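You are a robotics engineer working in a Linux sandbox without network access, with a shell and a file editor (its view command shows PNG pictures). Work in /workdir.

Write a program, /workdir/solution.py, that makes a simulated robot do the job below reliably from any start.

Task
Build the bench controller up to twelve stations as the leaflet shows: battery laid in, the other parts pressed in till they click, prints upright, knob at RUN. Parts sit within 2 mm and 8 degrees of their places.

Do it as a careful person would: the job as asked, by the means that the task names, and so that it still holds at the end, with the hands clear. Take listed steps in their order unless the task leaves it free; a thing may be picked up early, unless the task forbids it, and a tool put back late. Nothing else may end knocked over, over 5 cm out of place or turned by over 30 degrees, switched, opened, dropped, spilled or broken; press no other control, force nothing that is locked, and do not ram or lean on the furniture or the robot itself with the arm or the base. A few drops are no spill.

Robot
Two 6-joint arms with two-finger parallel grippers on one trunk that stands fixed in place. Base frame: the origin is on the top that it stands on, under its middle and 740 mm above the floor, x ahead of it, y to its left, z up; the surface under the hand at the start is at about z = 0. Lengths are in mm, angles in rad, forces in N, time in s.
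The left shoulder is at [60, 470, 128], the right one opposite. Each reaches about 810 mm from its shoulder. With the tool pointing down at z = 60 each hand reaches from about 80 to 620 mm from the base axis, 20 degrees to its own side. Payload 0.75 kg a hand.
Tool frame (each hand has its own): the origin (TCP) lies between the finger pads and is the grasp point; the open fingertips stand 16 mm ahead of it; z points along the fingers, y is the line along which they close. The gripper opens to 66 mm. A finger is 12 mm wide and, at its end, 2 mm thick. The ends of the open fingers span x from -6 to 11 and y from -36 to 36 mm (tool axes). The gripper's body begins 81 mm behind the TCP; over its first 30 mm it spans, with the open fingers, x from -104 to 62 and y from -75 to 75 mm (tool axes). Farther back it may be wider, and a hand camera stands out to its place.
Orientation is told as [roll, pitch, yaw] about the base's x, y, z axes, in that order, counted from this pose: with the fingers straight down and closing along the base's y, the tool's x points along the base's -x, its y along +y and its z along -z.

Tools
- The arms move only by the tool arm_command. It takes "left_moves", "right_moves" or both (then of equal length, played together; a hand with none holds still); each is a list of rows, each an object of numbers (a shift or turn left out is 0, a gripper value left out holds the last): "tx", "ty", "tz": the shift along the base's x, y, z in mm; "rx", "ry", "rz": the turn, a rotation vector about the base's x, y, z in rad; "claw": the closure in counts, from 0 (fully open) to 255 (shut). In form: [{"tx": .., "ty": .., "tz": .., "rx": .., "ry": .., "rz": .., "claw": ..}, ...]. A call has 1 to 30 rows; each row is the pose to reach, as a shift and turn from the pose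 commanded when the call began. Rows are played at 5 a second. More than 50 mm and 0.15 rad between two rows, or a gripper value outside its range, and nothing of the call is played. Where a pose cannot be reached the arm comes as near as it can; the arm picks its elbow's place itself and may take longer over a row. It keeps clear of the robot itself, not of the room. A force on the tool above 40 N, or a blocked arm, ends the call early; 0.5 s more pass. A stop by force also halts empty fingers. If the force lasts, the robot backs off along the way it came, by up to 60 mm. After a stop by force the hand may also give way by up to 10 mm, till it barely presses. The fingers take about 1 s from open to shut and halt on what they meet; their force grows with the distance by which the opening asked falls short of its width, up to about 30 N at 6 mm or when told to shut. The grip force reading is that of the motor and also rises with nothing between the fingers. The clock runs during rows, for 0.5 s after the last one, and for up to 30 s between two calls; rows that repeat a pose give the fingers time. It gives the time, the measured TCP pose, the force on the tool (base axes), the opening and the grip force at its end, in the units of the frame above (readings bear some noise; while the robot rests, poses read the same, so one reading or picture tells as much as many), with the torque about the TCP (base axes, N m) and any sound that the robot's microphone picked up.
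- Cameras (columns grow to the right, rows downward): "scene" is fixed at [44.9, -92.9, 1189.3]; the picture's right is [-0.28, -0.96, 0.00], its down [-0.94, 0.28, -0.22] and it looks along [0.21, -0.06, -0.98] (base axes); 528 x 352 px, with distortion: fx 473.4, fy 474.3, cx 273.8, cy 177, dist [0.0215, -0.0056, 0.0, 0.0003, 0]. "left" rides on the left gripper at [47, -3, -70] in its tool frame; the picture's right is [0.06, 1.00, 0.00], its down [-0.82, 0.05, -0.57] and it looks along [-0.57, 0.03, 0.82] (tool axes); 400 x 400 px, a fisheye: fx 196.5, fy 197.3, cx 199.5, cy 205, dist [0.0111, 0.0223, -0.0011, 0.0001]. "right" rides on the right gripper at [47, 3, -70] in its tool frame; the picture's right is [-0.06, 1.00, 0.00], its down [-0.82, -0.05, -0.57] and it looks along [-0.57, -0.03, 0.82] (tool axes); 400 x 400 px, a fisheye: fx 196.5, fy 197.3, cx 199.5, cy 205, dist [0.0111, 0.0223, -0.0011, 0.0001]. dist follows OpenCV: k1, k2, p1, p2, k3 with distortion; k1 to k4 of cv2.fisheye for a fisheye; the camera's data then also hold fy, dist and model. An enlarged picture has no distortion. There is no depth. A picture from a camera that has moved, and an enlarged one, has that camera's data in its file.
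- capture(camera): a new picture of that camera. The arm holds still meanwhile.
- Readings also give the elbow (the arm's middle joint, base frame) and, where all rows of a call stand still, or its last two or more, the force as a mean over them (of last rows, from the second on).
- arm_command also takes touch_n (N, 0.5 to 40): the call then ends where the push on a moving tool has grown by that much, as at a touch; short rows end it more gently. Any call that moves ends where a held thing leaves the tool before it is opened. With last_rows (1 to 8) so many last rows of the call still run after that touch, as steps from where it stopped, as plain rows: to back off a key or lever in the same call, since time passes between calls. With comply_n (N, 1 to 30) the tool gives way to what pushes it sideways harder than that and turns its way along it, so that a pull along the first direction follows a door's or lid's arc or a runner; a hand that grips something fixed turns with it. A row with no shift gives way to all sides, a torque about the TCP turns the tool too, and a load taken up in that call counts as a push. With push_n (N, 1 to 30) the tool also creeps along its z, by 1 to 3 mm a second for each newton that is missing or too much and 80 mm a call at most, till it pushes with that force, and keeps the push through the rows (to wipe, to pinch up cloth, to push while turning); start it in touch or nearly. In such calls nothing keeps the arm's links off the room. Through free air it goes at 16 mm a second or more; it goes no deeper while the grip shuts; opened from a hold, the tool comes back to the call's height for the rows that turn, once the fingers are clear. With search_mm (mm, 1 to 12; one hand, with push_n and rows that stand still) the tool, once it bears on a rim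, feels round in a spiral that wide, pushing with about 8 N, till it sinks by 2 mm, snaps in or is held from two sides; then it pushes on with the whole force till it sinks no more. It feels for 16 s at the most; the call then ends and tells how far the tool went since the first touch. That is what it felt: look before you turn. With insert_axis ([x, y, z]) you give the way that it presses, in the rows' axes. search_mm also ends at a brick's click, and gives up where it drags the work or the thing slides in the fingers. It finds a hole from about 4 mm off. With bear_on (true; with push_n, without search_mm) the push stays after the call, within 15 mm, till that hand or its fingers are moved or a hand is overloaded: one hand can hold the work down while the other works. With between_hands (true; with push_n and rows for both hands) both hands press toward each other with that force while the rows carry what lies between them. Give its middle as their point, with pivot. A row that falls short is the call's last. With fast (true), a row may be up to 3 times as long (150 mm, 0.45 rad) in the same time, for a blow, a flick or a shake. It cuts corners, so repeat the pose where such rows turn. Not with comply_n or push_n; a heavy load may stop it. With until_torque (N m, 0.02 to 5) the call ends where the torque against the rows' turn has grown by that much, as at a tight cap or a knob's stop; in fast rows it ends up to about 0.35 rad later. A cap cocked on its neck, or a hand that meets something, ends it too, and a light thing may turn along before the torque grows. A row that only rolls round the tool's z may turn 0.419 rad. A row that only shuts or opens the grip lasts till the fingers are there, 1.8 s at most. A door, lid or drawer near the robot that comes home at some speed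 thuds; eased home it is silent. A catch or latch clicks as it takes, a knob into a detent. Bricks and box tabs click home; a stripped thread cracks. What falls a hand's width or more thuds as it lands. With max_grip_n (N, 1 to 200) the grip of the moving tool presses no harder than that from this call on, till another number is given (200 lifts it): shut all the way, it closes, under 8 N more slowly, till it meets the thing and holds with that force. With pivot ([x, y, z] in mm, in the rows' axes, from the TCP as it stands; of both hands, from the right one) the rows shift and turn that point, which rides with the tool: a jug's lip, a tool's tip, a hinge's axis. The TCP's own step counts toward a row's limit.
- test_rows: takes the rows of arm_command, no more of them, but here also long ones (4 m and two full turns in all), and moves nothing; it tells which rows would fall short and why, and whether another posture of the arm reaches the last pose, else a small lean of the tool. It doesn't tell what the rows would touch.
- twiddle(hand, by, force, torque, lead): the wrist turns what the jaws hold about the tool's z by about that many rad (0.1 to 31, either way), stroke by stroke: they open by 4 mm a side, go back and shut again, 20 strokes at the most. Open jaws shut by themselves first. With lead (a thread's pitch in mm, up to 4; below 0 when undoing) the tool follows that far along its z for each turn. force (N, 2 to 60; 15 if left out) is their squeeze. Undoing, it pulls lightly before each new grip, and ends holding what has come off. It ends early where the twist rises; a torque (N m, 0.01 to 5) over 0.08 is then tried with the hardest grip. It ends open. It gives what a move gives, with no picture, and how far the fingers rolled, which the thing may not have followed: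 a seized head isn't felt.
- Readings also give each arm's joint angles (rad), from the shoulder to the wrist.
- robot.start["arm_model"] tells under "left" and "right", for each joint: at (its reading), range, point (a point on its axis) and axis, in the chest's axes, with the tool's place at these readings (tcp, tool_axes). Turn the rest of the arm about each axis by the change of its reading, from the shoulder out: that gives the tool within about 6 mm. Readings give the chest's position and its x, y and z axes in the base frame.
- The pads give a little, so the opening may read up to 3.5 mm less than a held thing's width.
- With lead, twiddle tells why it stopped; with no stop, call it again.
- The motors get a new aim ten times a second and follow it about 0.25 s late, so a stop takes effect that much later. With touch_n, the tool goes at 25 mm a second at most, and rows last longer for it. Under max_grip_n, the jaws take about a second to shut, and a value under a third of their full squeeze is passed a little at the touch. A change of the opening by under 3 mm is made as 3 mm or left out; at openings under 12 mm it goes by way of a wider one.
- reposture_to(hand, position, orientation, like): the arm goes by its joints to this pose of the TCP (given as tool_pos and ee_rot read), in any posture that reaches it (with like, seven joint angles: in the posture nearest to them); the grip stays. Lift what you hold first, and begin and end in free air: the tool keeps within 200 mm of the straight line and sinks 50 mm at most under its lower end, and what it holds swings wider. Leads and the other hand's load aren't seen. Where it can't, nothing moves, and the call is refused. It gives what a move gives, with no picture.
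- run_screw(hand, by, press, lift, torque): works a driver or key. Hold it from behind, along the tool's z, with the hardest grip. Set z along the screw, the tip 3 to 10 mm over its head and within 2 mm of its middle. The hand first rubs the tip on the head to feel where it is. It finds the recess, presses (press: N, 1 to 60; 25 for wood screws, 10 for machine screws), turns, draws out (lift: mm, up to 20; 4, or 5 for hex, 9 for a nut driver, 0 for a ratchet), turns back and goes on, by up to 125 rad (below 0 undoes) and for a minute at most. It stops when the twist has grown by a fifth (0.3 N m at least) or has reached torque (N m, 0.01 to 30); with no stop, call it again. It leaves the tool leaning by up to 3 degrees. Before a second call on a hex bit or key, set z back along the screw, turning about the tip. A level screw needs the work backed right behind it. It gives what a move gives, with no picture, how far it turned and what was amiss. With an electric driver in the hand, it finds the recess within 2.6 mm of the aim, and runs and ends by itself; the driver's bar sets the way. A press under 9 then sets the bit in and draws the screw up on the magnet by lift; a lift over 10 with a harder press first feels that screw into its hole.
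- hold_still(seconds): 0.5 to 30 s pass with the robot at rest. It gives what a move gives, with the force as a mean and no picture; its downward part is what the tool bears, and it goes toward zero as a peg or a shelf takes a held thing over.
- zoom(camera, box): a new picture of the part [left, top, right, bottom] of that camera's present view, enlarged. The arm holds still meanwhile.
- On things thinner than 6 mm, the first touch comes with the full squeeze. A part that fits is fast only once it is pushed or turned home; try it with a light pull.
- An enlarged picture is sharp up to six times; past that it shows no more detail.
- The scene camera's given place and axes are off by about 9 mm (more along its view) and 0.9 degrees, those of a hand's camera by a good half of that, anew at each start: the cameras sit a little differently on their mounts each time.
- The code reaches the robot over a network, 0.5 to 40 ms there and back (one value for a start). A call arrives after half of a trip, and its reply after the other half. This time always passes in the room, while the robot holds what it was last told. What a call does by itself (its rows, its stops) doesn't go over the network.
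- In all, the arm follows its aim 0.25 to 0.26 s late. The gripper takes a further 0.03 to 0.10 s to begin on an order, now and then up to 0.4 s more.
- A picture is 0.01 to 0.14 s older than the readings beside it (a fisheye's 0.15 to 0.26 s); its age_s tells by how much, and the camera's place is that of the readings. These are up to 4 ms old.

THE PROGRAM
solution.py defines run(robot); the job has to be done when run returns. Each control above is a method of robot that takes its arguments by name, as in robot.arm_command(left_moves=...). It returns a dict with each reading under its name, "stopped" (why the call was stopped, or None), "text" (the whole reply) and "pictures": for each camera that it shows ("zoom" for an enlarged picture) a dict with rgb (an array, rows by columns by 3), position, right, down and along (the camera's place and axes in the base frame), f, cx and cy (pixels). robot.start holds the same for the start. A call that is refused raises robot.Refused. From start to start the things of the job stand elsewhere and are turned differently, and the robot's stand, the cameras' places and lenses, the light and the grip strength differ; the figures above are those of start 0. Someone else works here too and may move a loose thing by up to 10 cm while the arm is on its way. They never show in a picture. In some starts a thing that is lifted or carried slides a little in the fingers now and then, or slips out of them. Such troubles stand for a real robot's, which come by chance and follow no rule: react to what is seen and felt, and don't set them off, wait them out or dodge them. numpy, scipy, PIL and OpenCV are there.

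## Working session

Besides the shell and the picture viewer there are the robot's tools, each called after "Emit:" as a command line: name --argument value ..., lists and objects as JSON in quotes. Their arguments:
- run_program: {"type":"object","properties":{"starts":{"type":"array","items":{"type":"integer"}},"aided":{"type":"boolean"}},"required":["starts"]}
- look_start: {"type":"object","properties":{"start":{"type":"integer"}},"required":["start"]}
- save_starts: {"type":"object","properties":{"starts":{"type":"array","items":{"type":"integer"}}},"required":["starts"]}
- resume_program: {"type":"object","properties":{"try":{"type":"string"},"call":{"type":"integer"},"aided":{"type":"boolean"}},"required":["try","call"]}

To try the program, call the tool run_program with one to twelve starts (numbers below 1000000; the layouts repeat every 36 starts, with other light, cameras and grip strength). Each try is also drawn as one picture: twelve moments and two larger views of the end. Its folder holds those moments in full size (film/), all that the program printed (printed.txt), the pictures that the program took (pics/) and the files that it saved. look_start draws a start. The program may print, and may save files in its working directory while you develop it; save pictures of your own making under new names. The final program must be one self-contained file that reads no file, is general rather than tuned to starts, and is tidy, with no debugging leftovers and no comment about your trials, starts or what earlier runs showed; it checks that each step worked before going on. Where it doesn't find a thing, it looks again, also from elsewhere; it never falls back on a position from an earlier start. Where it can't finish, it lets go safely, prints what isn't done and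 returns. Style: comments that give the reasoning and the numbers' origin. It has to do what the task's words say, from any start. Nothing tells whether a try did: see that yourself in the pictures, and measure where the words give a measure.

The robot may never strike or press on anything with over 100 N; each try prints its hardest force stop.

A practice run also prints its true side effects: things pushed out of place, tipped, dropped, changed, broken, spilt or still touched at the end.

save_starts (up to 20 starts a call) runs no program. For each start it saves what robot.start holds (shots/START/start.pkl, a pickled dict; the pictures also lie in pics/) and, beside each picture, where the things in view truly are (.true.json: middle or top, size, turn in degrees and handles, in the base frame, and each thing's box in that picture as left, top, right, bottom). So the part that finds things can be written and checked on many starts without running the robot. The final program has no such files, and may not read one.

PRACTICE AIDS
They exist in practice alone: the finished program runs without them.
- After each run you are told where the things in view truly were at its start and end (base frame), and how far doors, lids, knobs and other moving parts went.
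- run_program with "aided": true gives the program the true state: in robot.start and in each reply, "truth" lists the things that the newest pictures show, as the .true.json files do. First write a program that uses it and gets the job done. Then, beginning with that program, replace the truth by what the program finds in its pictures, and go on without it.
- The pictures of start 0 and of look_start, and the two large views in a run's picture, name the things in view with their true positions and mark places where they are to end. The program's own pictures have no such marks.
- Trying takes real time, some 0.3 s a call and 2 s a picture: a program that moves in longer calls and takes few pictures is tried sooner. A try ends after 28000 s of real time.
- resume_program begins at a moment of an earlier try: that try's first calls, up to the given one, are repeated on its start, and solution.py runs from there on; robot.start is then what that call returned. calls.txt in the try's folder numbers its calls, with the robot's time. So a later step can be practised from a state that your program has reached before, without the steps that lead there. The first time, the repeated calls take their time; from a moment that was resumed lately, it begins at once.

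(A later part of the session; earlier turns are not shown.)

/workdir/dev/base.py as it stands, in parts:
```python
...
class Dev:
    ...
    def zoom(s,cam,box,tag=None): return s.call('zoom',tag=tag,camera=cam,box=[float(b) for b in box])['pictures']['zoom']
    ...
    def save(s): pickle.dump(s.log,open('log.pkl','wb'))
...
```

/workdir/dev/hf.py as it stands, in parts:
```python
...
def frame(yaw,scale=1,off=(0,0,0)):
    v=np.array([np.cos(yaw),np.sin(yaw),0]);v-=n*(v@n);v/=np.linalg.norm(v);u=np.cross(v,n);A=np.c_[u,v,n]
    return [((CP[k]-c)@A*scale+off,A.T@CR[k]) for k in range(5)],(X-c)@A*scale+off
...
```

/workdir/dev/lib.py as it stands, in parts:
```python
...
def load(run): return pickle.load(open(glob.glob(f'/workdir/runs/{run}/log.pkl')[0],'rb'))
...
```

```bash
cd /workdir && grep -n "^def \|^class \|^    def " solution.py | sed -n 1,200p; tail -n 150 solution.py
```

```text
26:def turn(vector):
31:def rotvec(R):
40:def pose(p=(0, 0, 0), R=None):
48:def inv(T):
52:def apply(T, points):
56:def step(x):
61:def unstep(T):
65:def gap(A, B):
70:def raised(T, height):
74:def unit(v):
79:def stiffness(sigmas, frame=np.eye(4)):
94:def rect(x, y, width, depth):
98:def circle(x, y, diameter, sides=24):
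103:def keyed(width, depth, cut):
109:def level(outline, z):
113:def face_normal(corners):
117:class Solid:
120:    def __init__(self, low, high, rounding=0.0):
135:    def contains(self, points):
138:    def hides(self, points, eye, grow=-0.15):
148:def prism(outline, z0, z1, rounding=0.0):
152:class Print:
158:    def __init__(self, corners, contrast, tag='', faint=False):
163:class Shape:
166:    def __init__(self, solids, prints=(), spacing=2.5, screens=()):
188:    def edges_from(self, eye):
219:def socket_prints(name, x, y, floor, size, contrast, pins):
227:def housing_shape():
262:def on_side(outline, normal, distance):
267:def lathe(*rings):
273:class Kind:
281:    def __init__(self, name, shape, colour, grips, rests=(EZ, EX, -EX, EY, -EY, -EZ), is_round=False):
288:    def lying(self, up):
355:class Socket:
358:    def __init__(self, name, kind, place, depth=SOCKET_DEPTH, snaps=True):
379:class Picture:
385:    def __init__(self, data, camera, bench=None):
391:    def project(self, points):
395:    def pixels(self, points):
399:    def scale_at(self, point):
403:    def holds(self, pixels, margin=2):
406:    def on_level(self, pixels, z):
414:def stated_camera(data):
420:def sample(image, pixels):
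426:class Edges:
433:    def __init__(self, picture, shape, T, blockers=(), covered=()):
452:    def candidates(self, reach, most=4):
475:    def match(self, T, offset, strength, spread):
495:class Fit:
502:    def __init__(self, T, support=0.0, count=0, information=None, edges=None, found=None):
507:def fit_views(views, shape, T, hold, reach, covered=(), prior=None):
528:def fit_edges(picture, shape, T, hold, reach, blockers=(), covered=(), prior=None):
532:def top_view(picture, T, size, scale):
539:def find_housing(picture, blockers=()):
569:def find_leaflet(views, housing):
591:def likeness(rgb, bench, kind):
601:def evidence(fit):
615:def rough_poses(picture, kind, foot, reach, blockers, most=12):
638:    def gather(layer, pixels, weights):
661:def fit_lying(picture, kind, T, blockers, reach=2.5, slack=0.3):
669:def find_part(picture, kind, foot, reach, blockers=(), slack=0.3):
679:def shows(fit, kind):
696:def spots(view, seen, bench, kind):
718:def fine_detail(rgb, width):
725:def directions(count):
731:def edge_planes(picture, pixels, blur):
745:class Volume:
752:    def __init__(self, views, kind, room, centre, reach, pitch):
763:    def compare(self, middle):
775:    def spots(self):
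780:    def votes(self, lines):
792:    def poses(self, most=60):
812:def find_tumbled(views, kind, room, spot):
831:def finger_solids(opening, length=60.0):
833:    def ring(side, back):
840:def find_fingers(picture, opening):
856:def box_points(low, high, spacing):
874:def finger_points(opening):
879:def box(T, corners, padding=0.0):
885:class Room:
888:    def __init__(self, boxes, barred):
892:    def distances(self, points, which=slice(None)):
898:    def clearance(self, points):
904:    def hides(self, points, eye, grow=0.0):
915:def column(T, radius, low, high, padding=0.0):
921:def fixture_boxes(shoulders):
932:def barred_boxes(shoulders):
937:def housing_boxes(housing, leaflet, hollow):
976:class Setback(Exception):
980:class Arm:
981:    def __init__(self, robot, side):
994:    def links(self, q):
1006:    def jacobian(self, q, point):
1011:    def gripper(self, q=None):
1015:    def solve(self, gripper, leeway=0.0):
1033:    def refine(self, tcp):
1040:    def read(self, reply):
1049:    def play(self, aims, opening=None):
1067:    def between(self, a, b, stride=44.0):
1079:    def move(self, path, stride=44.0, opening=None, trust=0.7):
1096:    def settle(self, gripper, within=(0.7, 1.5, 0.025), tries=8):
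1106:    def reach(self, gripper):
1112:    def straight(self, gripper, stride=20.0, **options):
1120:    def lifted(self, q, height, slant=0.0):
1136:    def glide(self, q, heights, slant=0.0):
1140:    def rise(self):
1143:    def lean(self, rest, force, wiggle=False):
1154:    def push(self):
1158:    def has_clicked(self):
1162:    def reluctance(self, q):
1167:    def is_parked(self):
1170:    def camera(self, q=None):
1173:    def set_fingers(self, opening):
1177:    def rest(self, seconds):
1181:    def look(self, point, radius):
1190:    def zoom(self, box):
1198:    def look_wide(self):
1201:    def fingers(self):
1205:    def sees(self, q, points, room, margin):
1216:    def load_pose(self):
1220:class Calibration:
1235:    def __init__(self, arms, housing):
1239:    def add(self, arm, picture, fit, of_fingers=False):
1252:    def improve(self):
1287:def effort(a, b):
1292:def leaning(lean, spacing):
1298:class Bench:
1301:    def __init__(self, robot):
1309:    def housing(self):
1312:    def is_over_housing(self, point):
1315:    def room(self, without=None, hollow=False):
1322:    def part_solids(self, without=None):
1325:    def blockers(self, arm, picture, point, radius, without=None):
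1332:    def leeway(arm, q, room, hand):
1338:    def route(self, arm, goal, room, hand):
1362:    def travel(self, arm, goal, opening=FULL_OPENING, retries=2):
1391:    def hover(self, arm, q, height, opening=FULL_OPENING):
1398:    def park(self, arm):
1403:    def viewpoints(self, arm, point, distance, leans, without=None):
1418:    def overlook(self, arm, point, distance, places):
1427:    def first_sight(self):
1440:    def sight_housing(self, arm, point, radius, reach):
1453:    def sight_fingers(self, arm):
1462:    def calibrate_arm(self, arm):
1482:    def get_ready(self):
1500:class Part:
1506:    def __init__(self, kind, T, doubt=12):
1511:    def put(self, T, doubt=12):
1516:    def middle(self):
1519:    def same(self, A, B):
1525:    def weigh(self, picture, blockers):
1545:class Scout:
1550:    def __init__(self, bench):
1553:    def missing(self):
1558:    def in_range(self, points):
1564:    def arms_for(self, point):
1568:    def survey(self, distance, start, radius=math.inf):
1587:    def sweep(self, arm, cells):
1598:    def scan(self, arm, point, radius):
1623:    def identify(self, arm, kind, point):
1638:    def check(self, arm, part):
1649:    def change_sides(self, arm, options, point, cameras):
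1658:    def examine(self, part):
1672:    def ring(self, point, radius, count=6, without=None):
1686:    def rummage(self, kind, point):
1699:    def search(self, kind, start, radius, distance):
1725:class Grasp:
1731:    def __init__(self, T, width, cost, narrowest=None):
1735:def spare_grips(kind):
1743:def grasps(kind, grips):
1759:def rough_grasps(part):
1782:class Carry:
1785:    def __init__(self, part, arm, grasp, target, fits):
1789:class Planner:
1794:    def __init__(self, bench, part):
1799:    def opening(self, grasp, T, fitting=False):
1812:    def rate(self, arm, grasp, T, fitting=False):
1829:    def costs(self, poses, fitting=False):
1834:    def free_spots(self, shared):
1853:    def stages(spots, rests):
1858:    def cheapest(self, total, targets, seats=0):
1865:    def plan(self, socket):
1885:    def set_aside(self):
1897:    def resting_place(self, carry):
1904:    def way_out(self):
1915:    def shove(self):
1952:def silhouette(picture, solids):
1961:class SlideWatch:
1964:    def __init__(self, arm):
1978:    def look(self):
1981:    def fit(self, picture, sigmas, reach, shift=0.0):
1988:    def has_slid(self):
1997:class Builder:
2000:    def __init__(self, bench):
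2003:    def undone(self):
2006:    def build(self):
2028:    def choose(self, socket):
2069:    def shove(self, part, arm, path):
2080:    def in_sight(self, arm, part):
2085:    def approach(self, carry):
        if not self.scout.check(arm, part):
            self.scout.examine(part)

    def lift_clear(self, arm):
        if self.bench.leeway(arm, arm.q, self.bench.room(), finger_points(arm.opening)) < 20:
            arm.rise()

    @staticmethod
    def let_go(arm, opening):
        arm.part = None
        arm.set_fingers(opening)
        arm.rise()

    def sight_socket(self, arm, socket):
        """The housing's pose as this camera sees it now, which takes out what the calibration left."""
        bench, point = self.bench, apply(self.bench.housing, socket.place[:3, 3])
        picture = arm.look(point, 72)
        blockers = arm.fingers() + [(solid, arm.load_pose() if part is arm.part else part.T)
                                    for part in bench.parts if part.socket or part is arm.part
                                    for solid in part.kind.shape.solids]
        hold = stiffness([0.4, 0.4, 0.2, 0.002, 0.002, 0.002], inv(socket.place))
        fit = fit_edges(picture, HOUSING, bench.housing, hold, 2 * picture.scale_at(point), blockers,
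                        [part.socket.name for part in bench.parts if part.socket])
        return fit.T if fit.support > 0.45 and fit.count > 60 else bench.housing

    def fit(self, carry, socket):
        """Sets the held part into its socket and presses it home."""
        arm, part, place = carry.arm, carry.part, inv(self.bench.housing) @ carry.target
        watch = SlideWatch(arm)
        arm.rise()
        self.bench.hover(arm, arm.reach(carry.target @ arm.grasp), HOVER)
        for _ in range(3):
            arm.straight(raised(carry.target @ arm.grasp, socket.depth + 16), stride=10)
            if watch.has_slid():
                raise Setback(f'the {part.kind.name} has slid in the fingers')
            seat = self.sight_socket(arm, socket) @ place
            # The sockets' lead-in takes up 2 mm, so 0.8 mm and as much again at the part's ends will do.
            above = raised(seat @ arm.grasp, socket.depth + 4.5)
            arm.straight(above, stride=5)
            arm.settle(above, (0.8, 3, min(0.03, 1.1 / part.kind.shape.radius)))
            arm.sounds = ''
            if self.press(arm, socket, seat @ arm.grasp):
                break
        else:
            arm.awkward.append(arm.q)
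            raise Setback(f'the {part.kind.name} did not go in')
        part.put(seat)
        arm.awkward.append(arm.q)  # till the fit has proved good
        try:
            self.let_go(arm, Planner(self.bench, part).opening(carry.grasp, seat, fitting=True)[1])
            if socket.snaps and not arm.has_clicked():
                self.poke(carry, socket)
        finally:
            part.astray = not arm.has_clicked()
            part.socket = None if part.astray else socket
        if not socket.snaps and self.lies_home(part):
            part.astray, part.socket = False, socket
        if part.astray:
            raise Setback(f'the {part.kind.name} is not home')
        arm.awkward.pop()

    @staticmethod
    def press(arm, socket, home):
        """Goes down to the gripper pose `home` and pushes harder step by step till there is a click.

        It returns whether the part is in its socket. A part waits about 1 mm short of home for its
        click; the height tells of that only under a light push, before the fingers may have slid.
        """
        q = arm.reach(home)
        arm.straight(home, stride=3, trust=0)
        lead = arm.aim - q  # an aim that is this far ahead of the joints pushes with nothing
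        for _ in range(2):
            if (arm.gripper() - home)[2, 3] > 2.5 and arm.push() < 4:  # far out, friction holds it in the air
                arm.aim = arm.aim + 0.6 * (arm.q - q)
                arm.move([q], trust=0)
        rest = arm.aim
        for force in range(6, 49, 6):
            miss = gap(home, arm.gripper())
            if force <= 24:
                height = miss[2]
            is_home = arm.has_clicked() if socket.snaps else height < 1.2
            on_rim = (force >= 18 and height > socket.depth - 1.3) or math.hypot(*miss[:2]) > 3.5
            # Push fits take up to 25 N, and the robot stops at 40 N.
            if is_home or on_rim or arm.push() > (31 if socket.snaps else 18):
                break
            if not arm.lean(rest, force, wiggle=bool(force >= 12 and 1.7 < miss[2] < socket.depth - 1)):
                break
        arm.lean(arm.q + lead, 2)  # rising before the fingers open would pull the part out again
        return arm.has_clicked() or (height < 2.5 and not on_rim)

    def poke(self, carry, socket):
        """Presses on a part's top with shut fingers, for a fit that is tighter than the grip is firm."""
        arm, part = carry.arm, carry.part
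        top = part.T @ carry.grasp.T
        top[2, 3] += apply(part.T, part.kind.shape.corners)[:, 2].max() - apply(top, finger_points(0))[:, 2].min()
        arm.set_fingers(0)
        for _ in range(2):
            if not arm.has_clicked():
                arm.straight(raised(top, 7), stride=8)
                arm.settle(raised(top, 7), (1, 3, 0.03))
                self.press(arm, socket, top)
                arm.rise()

    def lies_home(self, part):
        """Whether a part that gives no click is seen within 2 mm and 6 degrees of its place."""
        views = self.scout.ring(part.middle, part.kind.shape.radius + 30, count=3, without=part)
        shape, hold = part.kind.shape, stiffness([2, 2, 2, 0.1, 0.1, 0.1])
        fits = fit_views(views, shape, part.T, hold, 3 * views[0][0].scale_at(part.middle))
        miss = unstep(pose(-shape.middle) @ inv(part.T) @ fits[0].T @ pose(shape.middle))
        return (any(shows(fit, part.kind) for fit in fits)
                and np.linalg.norm(miss[:3]) < 2 and np.linalg.norm(miss[3:]) < 6 * DEG)

    def free_hands(self):
        """After a setback: lifts the hands clear, and puts what one holds back on the bench."""
        for arm in self.bench.arms:
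            self.lift_clear(arm)
            part = arm.part
            if part:
                arm.rest(1)  # empty fingers have shut by then
                if arm.opening < max(self.carry.grasp.narrowest - 10, 2):
                    part.put(arm.load_pose())
                    part.astray, arm.part = True, None
                    raise Setback(f'the {part.kind.name} has slipped from the fingers')
                self.put_down(self.carry, Planner(self.bench, part).resting_place(self.carry))

    def withdraw(self):
        """Leaves both hands empty and clear of the work."""
        for _ in range(3):
            try:
                self.free_hands()
                for arm in self.bench.arms:
                    self.bench.park(arm)
                return
            except Setback as setback:
                print(f'While withdrawing: {setback}.')
        for arm in self.bench.arms:
            if arm.part:
                arm.set_fingers(FULL_OPENING)


def run(robot):
    builder = Builder(Bench(robot))
    try:
        builder.build()
    except Setback as setback:
        print(f'Cannot go on: {setback}.')
    finally:
        undone = ', '.join(socket.name for socket in builder.undone())
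        print(f'Not done: {undone}.' if undone else 'All parts are fitted.')
        builder.withdraw()
```

```bash
cd /workdir && cat > dev/t42.py <<'EOF'
"""For each try of a run: the clearest late top view of the wiring bay, and the last film frame."""
import sys, json, glob, os, numpy as np, cv2
from PIL import Image, ImageDraw
run = sys.argv[1]
cover = {1009:(303,16),2026:(303,-84),3301:(253,16),4444:(303,-184),5150:(253,66),6007:(303,-134),7213:(303,16),8118:(253,-134),9090:(253,-134),12345:(303,16)}
def warp(path, cx, cy, z=72, s=2.2):
    d = json.load(open(path[:-4]+'.json')); im = np.array(Image.open(path).convert('RGB'))
    ys = cy + 175 - np.arange(int(300*s))/s; xs = cx + 150 - np.arange(int(210*s))/s
    X, Y = np.meshgrid(xs, ys, indexing='ij')
    P = np.stack([X, Y, np.full_like(X, z)], -1) - d['position']
    a = P @ d['along']; u = P @ d['right']/a*d['f'] + d['cx']; v = P @ d['down']/a*d['f'] + d['cy']
    ok = (a > 0) & (u >= 0) & (v >= 0) & (u < im.shape[1]) & (v < im.shape[0])
    out = cv2.remap(im, u.astype('f4'), v.astype('f4'), cv2.INTER_LINEAR); out[~ok] = 0
    return out, ok, X, Y
for s,(cx,cy) in cover.items():
    fs = sorted(glob.glob(f'runs/{run}_start{s}/pics/*_zoom.png'), key=lambda p:int(os.path.basename(p).split('_')[0]))
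    rows=[]
    for p in fs[-60:]:
        out, ok, X, Y = warp(p, cx, cy, s=0.5)
        m = (abs(X-cx+8)<45)&(abs(Y-cy)<105)
        if ok[m].mean()>0.3: rows.append((os.path.basename(p)[:-9], round(ok[m].mean(),2)))
    print(s, rows)
EOF
OMP_NUM_THREADS=1 python dev/t42.py 036; python -c "
from PIL import Image
print(Image.open('/workdir/runs/036_start1009/film/11_1196s.png').size)"
```

```text
1009 [('696', np.float64(0.33)), ('757', np.float64(0.46)), ('784', np.float64(0.52)), ('878', np.float64(0.35)), ('954', np.float64(0.99)), ('955', np.float64(0.8))]
2026 [('783', np.float64(0.71)), ('807', np.float64(0.61)), ('885', np.float64(0.44)), ('914', np.float64(0.7)), ('943', np.float64(0.31)), ('1037', np.float64(0.37)), ('1068', np.float64(0.43)), ('1080', np.float64(1.0)), ('1083', np.float64(1.0)), ('1087', np.float64(1.0)), ('1093', np.float64(0.99)), ('1094', np.float64(0.74))]
3301 [('893', np.float64(0.4)), ('935', np.float64(0.5)), ('963', np.float64(0.36)), ('1021', np.float64(0.48)), ('1073', np.float64(0.55)), ('1099', np.float64(1.0)), ('1100', np.float64(0.88))]
4444 [('764', np.float64(0.41)), ('815', np.float64(0.42)), ('841', np.float64(0.47)), ('872', np.float64(0.62)), ('1014', np.float64(0.34)), ('1070', np.float64(1.0)), ('1071', np.float64(0.96))]
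5150 [('722', np.float64(0.47)), ('748', np.float64(0.46)), ('794', np.float64(0.38)), ('849', np.float64(0.49)), ('956', np.float64(0.3)), ('1010', np.float64(0.62)), ('1013', np.float64(0.42)), ('1025', np.float64(1.0)), ('1026', np.float64(0.81))]
6007 [('1042', np.float64(0.43)), ('1108', np.float64(0.56)), ('1282', np.float64(0.44)), ('1310', np.float64(1.0)), ('1332', np.float64(0.99)), ('1333', np.float64(0.86))]
7213 [('762', np.float64(0.36)), ('813', np.float64(0.46)), ('867', np.float64(0.61)), ('908', np.float64(0.49)), ('1024', np.float64(0.7)), ('1039', np.float64(1.0)), ('1042', np.float64(1.0)), ('1046', np.float64(1.0)), ('1052', np.float64(1.0)), ('1053', np.float64(0.87))]
8118 [('788', np.float64(0.33)), ('815', np.float64(0.38)), ('1015', np.float64(1.0)), ('1016', np.float64(0.89))]
9090 [('796', np.float64(0.34)), ('810', np.float64(0.34)), ('821', np.float64(0.34)), ('895', np.float64(0.32)), ('922', np.float64(0.39)), ('1005', np.float64(0.38)), ('1107', np.float64(1.0)), ('1108', np.float64(0.9))]
12345 [('650', np.float64(0.67)), ('679', np.float64(0.52)), ('708', np.float64(0.48)), ('771', np.float64(0.38)), ('804', np.float64(0.46)), ('837', np.float64(0.33)), ('874', np.float64(0.5)), ('962', np.float64(1.0)), ('965', np.float64(1.0)), ('969', np.float64(1.0)), ('976', np.float64(1.0)), ('977', np.float64(0.88))]
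(640, 400)
```

```bash
cd /workdir && cat > dev/t43.py <<'EOF'
"""The call at which a try last looked at the cover on the bench."""
import sys, json, glob, os, numpy as np
run = sys.argv[1]
cover = {1009:(303,16),2026:(303,-84),3301:(253,16),4444:(303,-184),5150:(253,66),6007:(303,-134),7213:(303,16),8118:(253,-134),9090:(253,-134),12345:(303,16)}
for s,(cx,cy) in cover.items():
    d=f'runs/{run}_start{s}'
    fs = sorted(glob.glob(f'{d}/pics/*_zoom.json'), key=lambda p:int(os.path.basename(p).split('_')[0]))
    calls=[l.split() for l in open(d+'/calls.txt') if l.strip()]
    z=[int(c[0]) for c in calls if c[-1]=='zoom']
    print(s, len(fs), len(z), 'last', calls[-1][0], [(n, np.round(json.load(open(p))['position']).astype(int).tolist()) for n,p in list(zip(z,fs))[-8:]])
EOF
python dev/t43.py 036
cat > dev/e43.py <<'EOF'
def run(robot):
    from PIL import Image
    reply = robot.capture(camera='scene')
    seen = {}
    def note(reply):
        for t in reply.get('truth') or []:
            seen[(t['name'], tuple(round(v) for v in t.get('middle') or t.get('top')))] = t
    note(robot.start); note(reply)
    p = reply['pictures']['scene']
    import numpy as np
    d = np.array([320, -20, 70.]) - p['position']
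    u, v = d @ p['right'] / (d @ p['along']) * p['f'] + p['cx'], d @ p['down'] / (d @ p['along']) * p['f'] + p['cy']
    z = robot.zoom(camera='scene', box=[int(max(u - 130, 0)), int(max(v - 100, 0)), int(u + 130), int(v + 100)])
    note(z)
    Image.fromarray(z['pictures']['zoom']['rgb']).save('check.png')
    for (name, at), t in sorted(seen.items()):
        print(name, list(at), {k: v for k, v in t.items() if k not in ('name', 'middle', 'size', 'box', 'handles')})
EOF
python - <<'EOF'
import json,glob
print(json.dumps(json.load(open(sorted(glob.glob('/workdir/shots/*/pics/*scene.true.json'))[0])))[:900])
EOF
```

```text
1009 235 235 last 915 [(862, [203, -159, 84]), (867, [359, -38, 183]), (868, [359, -38, 183]), (882, [374, -310, 152]), (885, [375, -310, 115]), (889, [375, -310, 93]), (894, [318, 57, 185]), (895, [318, 57, 185])]
2026 254 254 last 1046 [(1000, [111, -208, 99]), (1005, [466, -147, 197]), (1006, [466, -147, 197]), (1018, [504, -454, 148]), (1021, [506, -454, 116]), (1025, [506, -452, 93]), (1031, [318, -42, 190]), (1032, [318, -42, 190])]
3301 258 258 last 1051 [(1006, [276, -278, 100]), (1011, [408, -32, 197]), (1012, [408, -32, 197]), (1026, [369, -207, 147]), (1029, [366, -207, 112]), (1033, [365, -206, 90]), (1038, [249, 68, 187]), (1039, [249, 68, 187])]
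4444 262 262 last 1021 [(977, [334, -580, 98]), (983, [464, -232, 204]), (984, [464, -232, 204]), (999, [347, -498, 150]), (1002, [347, -499, 116]), (1006, [346, -498, 95]), (1011, [307, -226, 198]), (1012, [307, -226, 198])]
5150 231 231 last 980 [(940, [509, -221, 147]), (943, [507, -221, 117]), (953, [43, -196, 138]), (956, [62, -195, 152]), (959, [64, -195, 124]), (963, [61, -195, 102]), (968, [266, 85, 200]), (969, [266, 85, 200])]
6007 308 308 last 1281 [(1239, [459, -402, 92]), (1244, [310, -95, 193]), (1251, [459, -398, 134]), (1254, [459, -398, 142]), (1257, [459, -397, 116]), (1261, [459, -398, 92]), (1266, [311, -95, 192]), (1267, [311, -95, 192])]
7213 242 242 last 1005 [(959, [270, -182, 97]), (964, [464, -51, 198]), (965, [464, -51, 198]), (980, [466, -456, 142]), (983, [469, -456, 110]), (987, [470, -454, 90]), (993, [317, 56, 194]), (994, [317, 56, 194])]
8118 239 239 last 967 [(940, [265, -449, 265]), (941, [265, -449, 265]), (942, [265, -449, 265]), (945, [270, -456, 141]), (948, [267, -455, 112]), (952, [267, -455, 91]), (957, [250, -80, 189]), (958, [250, -80, 189])]
9090 251 251 last 1058 [(1017, [226, -548, 96]), (1023, [406, -180, 205]), (1024, [406, -180, 205]), (1035, [268, -455, 146]), (1038, [268, -456, 113]), (1042, [268, -454, 92]), (1047, [249, -80, 188]), (1048, [249, -80, 188])]
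12345 219 219 last 930 [(882, [57, -75, 97]), (887, [373, -37, 196]), (888, [373, -37, 196]), (903, [463, -386, 144]), (906, [461, -387, 115]), (910, [461, -387, 91]), (916, [311, 61, 189]), (917, [311, 61, 189])]
{"time_s": 0.0, "things": [{"name": "backup battery", "centre": [522.0, -191.0, 9.0], "size": [26.0, 48.0, 17.0], "yaw": -12.0, "tilt": 0, "foot_top_z": [0.0, 17.0], "box": [251, 94, 270, 106]}, {"name": "two-station module", "centre": [182.0, 2.0, 11.0], "size": [22.0, 44.0, 32.0], "yaw": 135.0, "tilt": 90, "foot_top_z": [0.0, 23.0], "box": [214, 234, 234, 253]}, {"name": "two-station module", "centre": [306.0, 117.0, 11.0], "size": [22.0, 44.0, 32.0], "yaw": 97.0, "tilt": 90, "foot_top_z": [0.0, 23.0], "box": [159, 199, 174, 219]}, {"name": "two-station module", "centre": [570.0, 199.0, 11.0], "size": [22.0, 44.0, 32.0], "yaw": -128.0, "tilt": 90, "foot_top_z": [0.0, 23.0], "box": [101, 111, 119, 131]}, {"name": "two-station module", "centre": [371.0, 93.0, 11.0], "size": [22.0, 44.0, 32.0], "yaw": -124.0, "tilt": 90, "foot_top_z": [0.0, 23.0], "box": [158, 172, 176, 192]}, {"name": "t
```

```bash
cd /workdir && md5sum solution.py tmp/final_034.py && grep -n "truth" dev/*.py | head -12
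```

```text
473d86369958e722efde5c53e3f56603  solution.py
473d86369958e722efde5c53e3f56603  tmp/final_034.py
dev/ds.py:9:def truths(L):
dev/ds.py:12:        if e['what']=='truth':
dev/ds.py:13:            for t in e['truth']:
dev/ds.py:24:    T=truths(L);P=[(KIND[n],apply(X,KIND[n].shape.middle),X,lead) for n,X,lead in [e for e in L if e['what']=='parts'][0]['parts']]
dev/e14.py:13:        print({k: v for k, v in r.items() if k not in ('truth', 'pictures')} if i < 2 else r['text'])
dev/e43.py:6:        for t in reply.get('truth') or []:
dev/e6.py:3:    truth = {(t['name'], tuple(t['centre'])) for e in LOG if e['what'] == 'truth' for t in e['truth']}
dev/fs.py:12:                cur=dict(run=r,n=e['n'],b=b,kind=KIND[e['name']],point=e['point'],wide=[],close=[],truth=[]);out.append(cur)
dev/fs.py:13:            if e['what']=='truth': tr=e['truth']
dev/fs.py:18:                    if k is cur['kind'] and np.linalg.norm((t['centre']-cur['point'])[:2])<110 and t not in cur['truth'] and not any(np.linalg.norm(p.middle-t['centre'])<12 for p in cur['b'].parts): cur['truth'].append(t)
dev/harness.py:5:STATE = dict(n=0, truth={}, clock=0)
dev/harness.py:21:        if r.get('truth'): LOG.append(dict(what='truth', n=STATE['n'], truth=r['truth'])); STATE['last_truth'] = r['truth']
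```

```bash
cd /workdir && cat > dev/e43.py <<'EOF'
import numpy as np
from PIL import Image


def run(robot):
    seen = {}

    def note(reply):
        for t in reply.get('truth') or []:
            if t['centre'][2] > 40:
                seen[t['name'], tuple(round(v) for v in t['centre'])] = t
    reply = robot.capture(camera='scene')
    note(reply)
    p = reply['pictures']['scene']
    d = np.array([320, -20, 70.]) - p['position']
    u, v = (d @ p[k] / (d @ p['along']) * p['f'] + p[c] for k, c in (('right', 'cx'), ('down', 'cy')))
    z = robot.zoom(camera='scene', box=[int(max(u - 125, 0)), int(max(v - 90, 0)), int(u + 125), int(v + 90)])
    note(z)
    Image.fromarray(z['pictures']['zoom']['rgb']).save('check.png')
    for name in sorted({n for n, _ in seen}):
        print(name, [(*at, round(t['yaw']), t['tilt']) for (n, at), t in sorted(seen.items()) if n == name])
EOF
cp dev/e43.py solution.py
```

```text
(no output)
```

Emit:
resume_program --try "036_start1009" --call 889 --aided true

```text
start 1009: the program ran to its end; ended at 1169 s after 2 calls; force stops 1, the hardest at 40 N; side effects: bc cover is still touched; picture: runs/037_start1009/film.png
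truly, at the start (base frame, mm): backup battery middle [487.0, 339.0, 9.0], turned 12.0 degrees; two-station module middle [328.0, 436.0, 11.0], turned -97.0 degrees; two-station module middle [402.0, 325.0, 11.0], turned -22.0 degrees; two-station module middle [111.0, 137.0, 11.0], turned -96.0 degrees; two-station module middle [182.0, 176.0, 11.0], turned -115.0 degrees; two-station module middle [405.0, 577.0, 11.0], turned -121.0 degrees; two-station module middle [320.0, 271.0, 11.0], turned 123.0 degrees; green terminal block middle [520.0, -55.0, 10.0], turned 154.0 degrees; green terminal block middle [234.0, -370.0, 10.0], turned -56.0 degrees; green terminal block middle [391.0, -184.0, 10.0], turned -100.0 degrees; green terminal block middle [193.0, 95.0, 10.0], turned 42.0 degrees; green terminal block middle [317.0, -188.0, 10.0], turned 120.0 degrees; green terminal block middle [156.0, -80.0, 10.0], turned 31.0 degrees; white terminal block middle [257.0, -214.0, 10.0], turned 44.0 degrees; blue fuse carrier middle [301.0, 336.0, 8.0], turned 35.0 degrees; orange sensor link middle [522.0, 142.0, 9.0], turned -57.0 degrees
truly, at the end (base frame, mm): backup battery middle [421.0, 161.0, 77.0], turned -90.0 degrees; two-station module middle [319.0, -44.0, 62.0], turned -89.0 degrees; two-station module middle [319.0, -14.0, 62.0], turned -90.0 degrees; two-station module middle [319.0, 76.0, 62.0], turned -90.0 degrees; two-station module middle [319.0, 46.0, 62.0], turned -90.0 degrees; two-station module middle [319.0, -74.0, 62.0], turned -90.0 degrees; two-station module middle [319.0, 16.0, 62.0], turned -90.0 degrees; green terminal block middle [272.0, -74.0, 68.0], turned -91.0 degrees; green terminal block middle [272.0, -44.0, 68.0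], turned -90.0 degrees; green terminal block middle [272.0, -14.0, 68.0], turned -91.0 degrees; green terminal block middle [272.0, 46.0, 68.0], turned -91.0 degrees; green terminal block middle [272.0, 16.0, 68.0], turned -91.0 degrees; green terminal block middle [272.0, 76.0, 68.0], turned -90.0 degrees; white terminal block middle [272.0, 106.0, 68.0], turned -90.0 degrees; blue fuse carrier middle [319.0, 106.0, 57.0], turned -90.0 degrees; orange sensor link middle [358.0, 160.0, 77.0], turned -90.0 degrees
backup battery [(421, 161, 77, -90, 0)]
blue fuse carrier [(319, 106, 57, -90, 0)]
green terminal block [(272, -74, 68, -91, 0), (272, -44, 68, -90, 0), (272, -14, 68, -91, 0), (272, 16, 68, -91, 0), (272, 46, 68, -91, 0), (272, 76, 68, -90, 0)]
orange sensor link [(358, 160, 77, -90, 0)]
two-station module [(319, -74, 62, -90, 0), (319, -44, 62, -89, 0), (319, -14, 62, -90, 0), (319, 16, 62, -90, 0), (319, 46, 62, -90, 0), (319, 76, 62, -90, 0)]
white terminal block [(272, 106, 68, -90, 0)]
```

```bash
cd /workdir && cmp solution.py dev/e43.py && echo "probe in place; final is tmp/final_034.py"
```

```text
probe in place; final is tmp/final_034.py
```

Emit:
resume_program --try "036_start2026" --call 1025 --aided true

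```text
start 2026: the program ran to its end; ended at 1419 s after 2 calls; force stops 0; side effects: bc cover is still touched; picture: runs/038_start2026/film.png
truly, at the start (base frame, mm): backup battery middle [382.0, 360.0, 9.0], turned -72.0 degrees; two-station module middle [510.0, 2.0, 11.0], turned 46.0 degrees; two-station module middle [374.0, 281.0, 11.0], turned 180.0 degrees; two-station module middle [384.0, 493.0, 11.0], turned -49.0 degrees; two-station module middle [110.0, 105.0, 11.0], turned -78.0 degrees; two-station module middle [455.0, 214.0, 11.0], turned -153.0 degrees; two-station module middle [321.0, 138.0, 11.0], turned 128.0 degrees; green terminal block middle [203.0, -435.0, 10.0], turned -171.0 degrees; green terminal block middle [248.0, -477.0, 10.0], turned -129.0 degrees; green terminal block middle [161.0, -125.0, 10.0], turned 118.0 degrees; green terminal block middle [487.0, -257.0, 10.0], turned -91.0 degrees; green terminal block middle [417.0, -399.0, 10.0], turned 150.0 degrees; green terminal block middle [313.0, -389.0, 10.0], turned 120.0 degrees; white terminal block middle [313.0, -266.0, 10.0], turned -22.0 degrees; blue fuse carrier middle [172.0, 290.0, 8.0], turned -169.0 degrees; orange sensor link middle [533.0, 88.0, 9.0], turned -165.0 degrees
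truly, at the end (base frame, mm): backup battery middle [422.0, 60.0, 77.0], turned -90.0 degrees; two-station module middle [319.0, -174.0, 62.0], turned -90.0 degrees; two-station module middle [319.0, -84.0, 62.0], turned -90.0 degrees; two-station module middle [319.0, -144.0, 62.0], turned -90.0 degrees; two-station module middle [319.0, -24.0, 62.0], turned -90.0 degrees; two-station module middle [319.0, -114.0, 62.0], turned -90.0 degrees; two-station module middle [319.0, -54.0, 62.0], turned -90.0 degrees; green terminal block middle [272.0, -54.0, 68.0], turned -89.0 degrees; green terminal block middle [272.0, -144.0, 68.0], turned -90.0 degrees; green terminal block middle [272.0, -24.0, 68.0], turned -92.0 degrees; green terminal block middle [272.0, -114.0, 68.0], turned -89.0 degrees; green terminal block middle [272.0, -174.0, 68.0], turned -91.0 degrees; green terminal block middle [272.0, -84.0, 68.0], turned -91.0 degrees; white terminal block middle [272.0, 6.0, 68.0], turned -90.0 degrees; blue fuse carrier middle [319.0, 6.0, 57.0], turned -90.0 degrees; orange sensor link middle [358.0, 60.0, 77.0], turned -89.0 degrees
backup battery [(422, 60, 77, -90, 0)]
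blue fuse carrier [(319, 6, 57, -90, 0)]
green terminal block [(272, -174, 68, -91, 0), (272, -144, 68, -90, 0), (272, -114, 68, -89, 0), (272, -84, 68, -91, 0), (272, -54, 68, -89, 0), (272, -24, 68, -92, 0)]
orange sensor link [(358, 60, 77, -89, 0)]
two-station module [(319, -174, 62, -90, 0), (319, -144, 62, -90, 0), (319, -114, 62, -90, 0), (319, -84, 62, -90, 0), (319, -54, 62, -90, 0), (319, -24, 62, -90, 0)]
white terminal block [(272, 6, 68, -90, 0)]
```

Emit:
resume_program --try "036_start3301" --call 1033 --aided true

```text
start 3301: the program ran to its end; ended at 1389 s after 2 calls; force stops 0; side effects: bc cover is still touched; picture: runs/039_start3301/film.png
truly, at the start (base frame, mm): backup battery middle [425.0, 444.0, 9.0], turned 42.0 degrees; two-station module middle [94.0, 252.0, 11.0], turned -10.0 degrees; two-station module middle [233.0, 345.0, 11.0], turned -23.0 degrees; two-station module middle [312.0, 357.0, 11.0], turned -112.0 degrees; two-station module middle [454.0, 259.0, 11.0], turned -83.0 degrees; two-station module middle [473.0, 345.0, 11.0], turned -160.0 degrees; two-station module middle [167.0, 299.0, 11.0], turned 20.0 degrees; green terminal block middle [182.0, -280.0, 10.0], turned -122.0 degrees; green terminal block middle [100.0, 40.0, 10.0], turned 40.0 degrees; green terminal block middle [251.0, -352.0, 10.0], turned 58.0 degrees; green terminal block middle [469.0, -247.0, 10.0], turned 92.0 degrees; green terminal block middle [130.0, -361.0, 10.0], turned -8.0 degrees; green terminal block middle [132.0, -50.0, 10.0], turned -162.0 degrees; white terminal block middle [50.0, -58.0, 10.0], turned 168.0 degrees; blue fuse carrier middle [358.0, 452.0, 8.0], turned -126.0 degrees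; orange sensor link middle [292.0, 269.0, 9.0], turned -25.0 degrees
truly, at the end (base frame, mm): backup battery middle [371.0, 160.0, 77.0], turned -90.0 degrees; two-station module middle [269.0, 76.0, 62.0], turned -90.0 degrees; two-station module middle [269.0, -74.0, 62.0], turned -90.0 degrees; two-station module middle [269.0, 16.0, 62.0], turned -90.0 degrees; two-station module middle [269.0, -14.0, 62.0], turned -90.0 degrees; two-station module middle [269.0, -44.0, 62.0], turned -90.0 degrees; two-station module middle [269.0, 46.0, 62.0], turned -90.0 degrees; green terminal block middle [222.0, 16.0, 68.0], turned -90.0 degrees; green terminal block middle [222.0, 76.0, 68.0], turned -91.0 degrees; green terminal block middle [222.0, -44.0, 68.0], turned -91.0 degrees; green terminal block middle [222.0, -74.0, 68.0], turned -90.0 degrees; green terminal block middle [222.0, -14.0, 68.0], turned -91.0 degrees; green terminal block middle [222.0, 46.0, 68.0], turned -90.0 degrees; white terminal block middle [222.0, 106.0, 68.0], turned -91.0 degrees; blue fuse carrier middle [269.0, 106.0, 57.0], turned -90.0 degrees; orange sensor link middle [308.0, 160.0, 77.0], turned -90.0 degrees
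backup battery [(371, 160, 77, -90, 0)]
blue fuse carrier [(269, 106, 57, -90, 0)]
green terminal block [(222, -74, 68, -90, 0), (222, -44, 68, -91, 0), (222, -14, 68, -91, 0), (222, 16, 68, -90, 0), (222, 46, 68, -90, 0), (222, 76, 68, -91, 0)]
orange sensor link [(308, 160, 77, -90, 0)]
two-station module [(269, -74, 62, -90, 0), (269, -44, 62, -90, 0), (269, -14, 62, -90, 0), (269, 16, 62, -90, 0), (269, 46, 62, -90, 0), (269, 76, 62, -90, 0)]
white terminal block [(222, 106, 68, -91, 0)]
```

Emit:
resume_program --try "036_start4444" --call 1006 --aided true

```text
start 4444: the program ran to its end; ended at 1341 s after 2 calls; force stops 0; side effects: bc cover is still touched; picture: runs/040_start4444/film.png
truly, at the start (base frame, mm): backup battery middle [341.0, 84.0, 9.0], turned 19.0 degrees; two-station module middle [334.0, 342.0, 11.0], turned -49.0 degrees; two-station module middle [84.0, 201.0, 11.0], turned 78.0 degrees; two-station module middle [237.0, 252.0, 11.0], turned -92.0 degrees; two-station module middle [171.0, 369.0, 11.0], turned -111.0 degrees; two-station module middle [55.0, 117.0, 11.0], turned -64.0 degrees; two-station module middle [492.0, 55.0, 11.0], turned 59.0 degrees; green terminal block middle [190.0, -97.0, 10.0], turned 173.0 degrees; green terminal block middle [193.0, -633.0, 10.0], turned -83.0 degrees; green terminal block middle [533.0, -298.0, 10.0], turned -1.0 degrees; green terminal block middle [397.0, -383.0, 10.0], turned -39.0 degrees; green terminal block middle [126.0, -349.0, 10.0], turned 120.0 degrees; green terminal block middle [208.0, -379.0, 10.0], turned -27.0 degrees; white terminal block middle [285.0, -617.0, 10.0], turned 136.0 degrees; blue fuse carrier middle [419.0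, 280.0, 8.0], turned 149.0 degrees; orange sensor link middle [253.0, 137.0, 9.0], turned -80.0 degrees
truly, at the end (base frame, mm): backup battery middle [421.0, -40.0, 77.0], turned -90.0 degrees; two-station module middle [319.0, -244.0, 62.0], turned -90.0 degrees; two-station module middle [319.0, -124.0, 62.0], turned -90.0 degrees; two-station module middle [319.0, -154.0, 62.0], turned -90.0 degrees; two-station module middle [319.0, -184.0, 62.0], turned -90.0 degrees; two-station module middle [319.0, -274.0, 62.0], turned -90.0 degrees; two-station module middle [319.0, -214.0, 62.0], turned -90.0 degrees; green terminal block middle [272.0, -124.0, 68.0], turned -89.0 degrees; green terminal block middle [272.0, -274.0, 68.0], turned -90.0 degrees; green terminal block middle [272.0, -244.0, 68.0], turned -90.0 degrees; green terminal block middle [272.0, -214.0, 68.0], turned -91.0 degrees; green terminal block middle [272.0, -154.0, 68.0], turned -89.0 degrees; green terminal block middle [272.0, -184.0, 68.0], turned -91.0 degrees; white terminal block middle [272.0, -94.0, 68.0], turned -90.0 degrees; blue fuse carrier middle [319.0, -94.0, 57.0], turned -90.0 degrees; orange sensor link middle [358.0, -40.0, 77.0], turned -90.0 degrees
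backup battery [(421, -40, 77, -90, 0)]
blue fuse carrier [(319, -94, 57, -90, 0)]
green terminal block [(272, -274, 68, -90, 0), (272, -244, 68, -90, 0), (272, -214, 68, -91, 0), (272, -184, 68, -91, 0), (272, -154, 68, -89, 0), (272, -124, 68, -89, 0)]
orange sensor link [(358, -40, 77, -90, 0)]
two-station module [(319, -274, 62, -90, 0), (319, -244, 62, -90, 0), (319, -214, 62, -90, 0), (319, -184, 62, -90, 0), (319, -154, 62, -90, 0), (319, -124, 62, -90, 0)]
white terminal block [(272, -94, 68, -90, 0)]
```

Emit:
resume_program --try "036_start5150" --call 963 --aided true

```text
start 5150: the program ran to its end; ended at 1335 s after 2 calls; force stops 0; side effects: bc cover is still touched; picture: runs/041_start5150/film.png
truly, at the start (base frame, mm): backup battery middle [415.0, 393.0, 9.0], turned 57.0 degrees; two-station module middle [495.0, 516.0, 11.0], turned 99.0 degrees; two-station module middle [70.0, 160.0, 11.0], turned -74.0 degrees; two-station module middle [351.0, 444.0, 11.0], turned 177.0 degrees; two-station module middle [145.0, 107.0, 11.0], turned -22.0 degrees; two-station module middle [254.0, 611.0, 11.0], turned -110.0 degrees; two-station module middle [444.0, 312.0, 11.0], turned -66.0 degrees; green terminal block middle [360.0, -123.0, 10.0], turned -5.0 degrees; green terminal block middle [81.0, 16.0, 10.0], turned -58.0 degrees; green terminal block middle [146.0, -271.0, 10.0], turned 31.0 degrees; green terminal block middle [56.0, -78.0, 10.0], turned 131.0 degrees; green terminal block middle [187.0, -127.0, 10.0], turned 151.0 degrees; green terminal block middle [201.0, -181.0, 10.0], turned -88.0 degrees; blue fuse carrier middle [276.0, 445.0, 8.0], turned 88.0 degrees; orange sensor link middle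 [133.0, 335.0, 9.0], turned 67.0 degrees; red blanking cap middle [468.0, 189.0, 9.0], turned 32.0 degrees
truly, at the end (base frame, mm): backup battery middle [372.0, 210.0, 77.0], turned -90.0 degrees; two-station module middle [269.0, 6.0, 62.0], turned -90.0 degrees; two-station module middle [269.0, 126.0, 62.0], turned -90.0 degrees; two-station module middle [269.0, 66.0, 62.0], turned -90.0 degrees; two-station module middle [269.0, -24.0, 62.0], turned -90.0 degrees; two-station module middle [269.0, 36.0, 62.0], turned -90.0 degrees; two-station module middle [269.0, 96.0, 62.0], turned -90.0 degrees; green terminal block middle [222.0, -24.0, 68.0], turned -90.0 degrees; green terminal block middle [222.0, 126.0, 68.0], turned -90.0 degrees; green terminal block middle [222.0, 6.0, 68.0], turned -90.0 degrees; green terminal block middle [222.0, 96.0, 68.0], turned -90.0 degrees; green terminal block middle [222.0, 66.0, 68.0], turned -89.0 degrees; green terminal block middle [222.0, 36.0, 68.0], turned -90.0 degrees; white terminal block middle [222.0, 156.0, 68.0], turned -91.0 degrees; blue fuse carrier middle [269.0, 156.0, 57.0], turned -90.0 degrees; orange sensor link middle [308.0, 210.0, 77.0], turned -90.0 degrees
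backup battery [(372, 210, 77, -90, 0)]
blue fuse carrier [(269, 156, 57, -90, 0)]
green terminal block [(222, -24, 68, -90, 0), (222, 6, 68, -90, 0), (222, 36, 68, -90, 0), (222, 66, 68, -89, 0), (222, 96, 68, -90, 0), (222, 126, 68, -90, 0)]
orange sensor link [(308, 210, 77, -90, 0)]
two-station module [(269, -24, 62, -90, 0), (269, 6, 62, -90, 0), (269, 36, 62, -90, 0), (269, 66, 62, -90, 0), (269, 96, 62, -90, 0), (269, 126, 62, -90, 0)]
white terminal block [(222, 156, 68, -91, 0)]
```

Emit:
resume_program --try "036_start6007" --call 1261 --aided true

```text
start 6007: the program ran to its end; ended at 1656 s after 2 calls; force stops 0; side effects: bc cover is still touched; picture: runs/042_start6007/film.png
truly, at the start (base frame, mm): backup battery middle [365.0, 146.0, 9.0], turned -108.0 degrees; two-station module middle [246.0, 123.0, 11.0], turned 54.0 degrees; two-station module middle [527.0, 26.0, 11.0], turned -129.0 degrees; two-station module middle [124.0, 230.0, 11.0], turned 25.0 degrees; two-station module middle [536.0, -152.0, 11.0], turned -164.0 degrees; two-station module middle [413.0, 255.0, 11.0], turned 177.0 degrees; two-station module middle [322.0, 264.0, 11.0], turned -83.0 degrees; green terminal block middle [196.0, -428.0, 10.0], turned 73.0 degrees; green terminal block middle [88.0, -173.0, 10.0], turned 168.0 degrees; green terminal block middle [153.0, -243.0, 10.0], turned 89.0 degrees; green terminal block middle [323.0, -407.0, 10.0], turned 93.0 degrees; green terminal block middle [539.0, -306.0, 10.0], turned -107.0 degrees; green terminal block middle [234.0, -404.0, 10.0], turned 71.0 degrees; white terminal block middle [203.0, -252.0, 10.0], turned 77.0 degrees; blue fuse carrier middle [325.0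, 332.0, 8.0], turned 25.0 degrees; orange sensor link middle [413.0, 371.0, 9.0], turned -102.0 degrees
truly, at the end (base frame, mm): backup battery middle [421.0, 11.0, 77.0], turned -90.0 degrees; two-station module middle [319.0, -74.0, 62.0], turned -90.0 degrees; two-station module middle [319.0, -224.0, 62.0], turned -90.0 degrees; two-station module middle [319.0, -104.0, 62.0], turned -90.0 degrees; two-station module middle [319.0, -194.0, 62.0], turned -90.0 degrees; two-station module middle [319.0, -164.0, 62.0], turned -90.0 degrees; two-station module middle [319.0, -134.0, 62.0], turned -90.0 degrees; green terminal block middle [272.0, -164.0, 68.0], turned -90.0 degrees; green terminal block middle [272.0, -74.0, 68.0], turned -90.0 degrees; green terminal block middle [272.0, -104.0, 68.0], turned -90.0 degrees; green terminal block middle [272.0, -194.0, 68.0], turned -90.0 degrees; green terminal block middle [272.0, -224.0, 68.0], turned -90.0 degrees; green terminal block middle [272.0, -134.0, 68.0], turned -91.0 degrees; white terminal block middle [272.0, -44.0, 68.0], turned -90.0 degrees; blue fuse carrier middle [319.0, -44.0, 57.0], turned -88.0 degrees; orange sensor link middle [358.0, 10.0, 77.0], turned -90.0 degrees
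backup battery [(421, 11, 77, -90, 0)]
blue fuse carrier [(319, -44, 57, -88, 0)]
green terminal block [(272, -224, 68, -90, 0), (272, -194, 68, -90, 0), (272, -164, 68, -90, 0), (272, -134, 68, -91, 0), (272, -104, 68, -90, 0), (272, -74, 68, -90, 0)]
orange sensor link [(358, 10, 77, -90, 0)]
two-station module [(319, -224, 62, -90, 0), (319, -194, 62, -90, 0), (319, -164, 62, -90, 0), (319, -134, 62, -90, 0), (319, -104, 62, -90, 0), (319, -74, 62, -90, 0)]
white terminal block [(272, -44, 68, -90, 0)]
```

Emit:
resume_program --try "036_start7213" --call 987 --aided true

```text
start 7213: the program ran to its end; ended at 1409 s after 2 calls; force stops 0; side effects: bc cover is still touched; picture: runs/043_start7213/film.png
truly, at the start (base frame, mm): backup battery middle [434.0, 305.0, 9.0], turned 163.0 degrees; two-station module middle [128.0, 352.0, 11.0], turned 173.0 degrees; two-station module middle [165.0, 2.0, 11.0], turned -66.0 degrees; two-station module middle [237.0, 287.0, 11.0], turned -128.0 degrees; two-station module middle [98.0, 125.0, 11.0], turned 168.0 degrees; two-station module middle [351.0, 432.0, 11.0], turned -24.0 degrees; two-station module middle [645.0, 400.0, 11.0], turned 41.0 degrees; green terminal block middle [216.0, -397.0, 10.0], turned -52.0 degrees; green terminal block middle [194.0, -234.0, 10.0], turned -171.0 degrees; green terminal block middle [64.0, -241.0, 10.0], turned 5.0 degrees; green terminal block middle [386.0, -168.0, 10.0], turned 43.0 degrees; green terminal block middle [102.0, -78.0, 10.0], turned -89.0 degrees; white terminal block middle [70.0, -289.0, 10.0], turned -27.0 degrees; blue fuse carrier middle [209.0, 360.0, 8.0], turned 42.0 degrees; orange sensor link middle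 [331.0, 232.0, 9.0], turned -22.0 degrees; red blanking cap middle [455.0, 234.0, 9.0], turned -53.0 degrees
truly, at the end (base frame, mm): backup battery middle [421.0, 161.0, 77.0], turned -90.0 degrees; two-station module middle [319.0, -14.0, 62.0], turned -90.0 degrees; two-station module middle [319.0, -44.0, 62.0], turned -89.0 degrees; two-station module middle [319.0, 46.0, 62.0], turned -90.0 degrees; two-station module middle [319.0, 76.0, 62.0], turned -90.0 degrees; two-station module middle [319.0, 16.0, 62.0], turned -90.0 degrees; two-station module middle [319.0, -74.0, 62.0], turned -90.0 degrees; green terminal block middle [272.0, -74.0, 68.0], turned -91.0 degrees; green terminal block middle [272.0, -44.0, 68.0], turned -90.0 degrees; green terminal block middle [272.0, 16.0, 68.0], turned -91.0 degrees; green terminal block middle [272.0, 46.0, 68.0], turned -90.0 degrees; green terminal block middle [272.0, -14.0, 68.0], turned -90.0 degrees; green terminal block middle [272.0, 76.0, 68.0], turned -91.0 degrees; white terminal block middle [272.0, 106.0, 68.0], turned -91.0 degrees; blue fuse carrier middle [319.0, 106.0, 57.0], turned -90.0 degrees; orange sensor link middle [358.0, 160.0, 77.0], turned -90.0 degrees
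backup battery [(421, 161, 77, -90, 0)]
blue fuse carrier [(319, 106, 57, -90, 0)]
green terminal block [(272, -74, 68, -91, 0), (272, -44, 68, -90, 0), (272, -14, 68, -90, 0), (272, 16, 68, -91, 0), (272, 46, 68, -90, 0), (272, 76, 68, -91, 0)]
orange sensor link [(358, 160, 77, -90, 0)]
two-station module [(319, -74, 62, -90, 0), (319, -44, 62, -89, 0), (319, -14, 62, -90, 0), (319, 16, 62, -90, 0), (319, 46, 62, -90, 0), (319, 76, 62, -90, 0)]
white terminal block [(272, 106, 68, -91, 0)]
```

Emit:
resume_program --try "036_start8118" --call 952 --aided true

```text
start 8118: the program ran to its end; ended at 1253 s after 2 calls; force stops 0; side effects: bc cover is still touched; picture: runs/044_start8118/film.png
truly, at the start (base frame, mm): backup battery middle [382.0, 131.0, 9.0], turned 14.0 degrees; two-station module middle [572.0, 106.0, 11.0], turned -145.0 degrees; two-station module middle [417.0, 393.0, 11.0], turned 165.0 degrees; two-station module middle [384.0, 302.0, 11.0], turned 166.0 degrees; two-station module middle [284.0, 365.0, 11.0], turned -126.0 degrees; two-station module middle [227.0, 275.0, 11.0], turned 79.0 degrees; two-station module middle [235.0, 102.0, 11.0], turned 10.0 degrees; green terminal block middle [115.0, -12.0, 10.0], turned -35.0 degrees; green terminal block middle [236.0, -332.0, 10.0], turned 41.0 degrees; green terminal block middle [436.0, -288.0, 10.0], turned 4.0 degrees; green terminal block middle [122.0, -78.0, 10.0], turned -178.0 degrees; green terminal block middle [268.0, -589.0, 10.0], turned 130.0 degrees; green terminal block middle [344.0, -310.0, 10.0], turned -105.0 degrees; white terminal block middle [295.0, -322.0, 10.0], turned -41.0 degrees; blue fuse carrier middle [139.0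, 174.0, 8.0], turned -72.0 degrees; orange sensor link middle [494.0, -23.0, 9.0], turned -50.0 degrees
truly, at the end (base frame, mm): backup battery middle [371.0, 11.0, 77.0], turned -90.0 degrees; two-station module middle [269.0, -194.0, 62.0], turned -90.0 degrees; two-station module middle [269.0, -224.0, 62.0], turned -90.0 degrees; two-station module middle [269.0, -134.0, 62.0], turned -90.0 degrees; two-station module middle [269.0, -164.0, 62.0], turned -90.0 degrees; two-station module middle [269.0, -104.0, 62.0], turned -90.0 degrees; two-station module middle [269.0, -74.0, 62.0], turned -90.0 degrees; green terminal block middle [222.0, -74.0, 68.0], turned -90.0 degrees; green terminal block middle [222.0, -134.0, 68.0], turned -91.0 degrees; green terminal block middle [222.0, -194.0, 68.0], turned -90.0 degrees; green terminal block middle [222.0, -104.0, 68.0], turned -90.0 degrees; green terminal block middle [222.0, -224.0, 68.0], turned -89.0 degrees; green terminal block middle [222.0, -164.0, 68.0], turned -90.0 degrees; white terminal block middle [222.0, -44.0, 68.0], turned -90.0 degrees; blue fuse carrier middle [269.0, -44.0, 57.0], turned -90.0 degrees; orange sensor link middle [308.0, 10.0, 77.0], turned -90.0 degrees
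backup battery [(371, 11, 77, -90, 1)]
blue fuse carrier [(269, -44, 57, -90, 0)]
green terminal block [(222, -224, 68, -89, 0), (222, -194, 68, -90, 0), (222, -164, 68, -90, 0), (222, -134, 68, -91, 0), (222, -104, 68, -90, 0), (222, -74, 68, -90, 0)]
orange sensor link [(308, 10, 77, -90, 0)]
two-station module [(269, -224, 62, -90, 0), (269, -194, 62, -90, 0), (269, -164, 62, -90, 0), (269, -134, 62, -90, 0), (269, -104, 62, -90, 0), (269, -74, 62, -90, 0)]
white terminal block [(222, -44, 68, -90, 0)]
```

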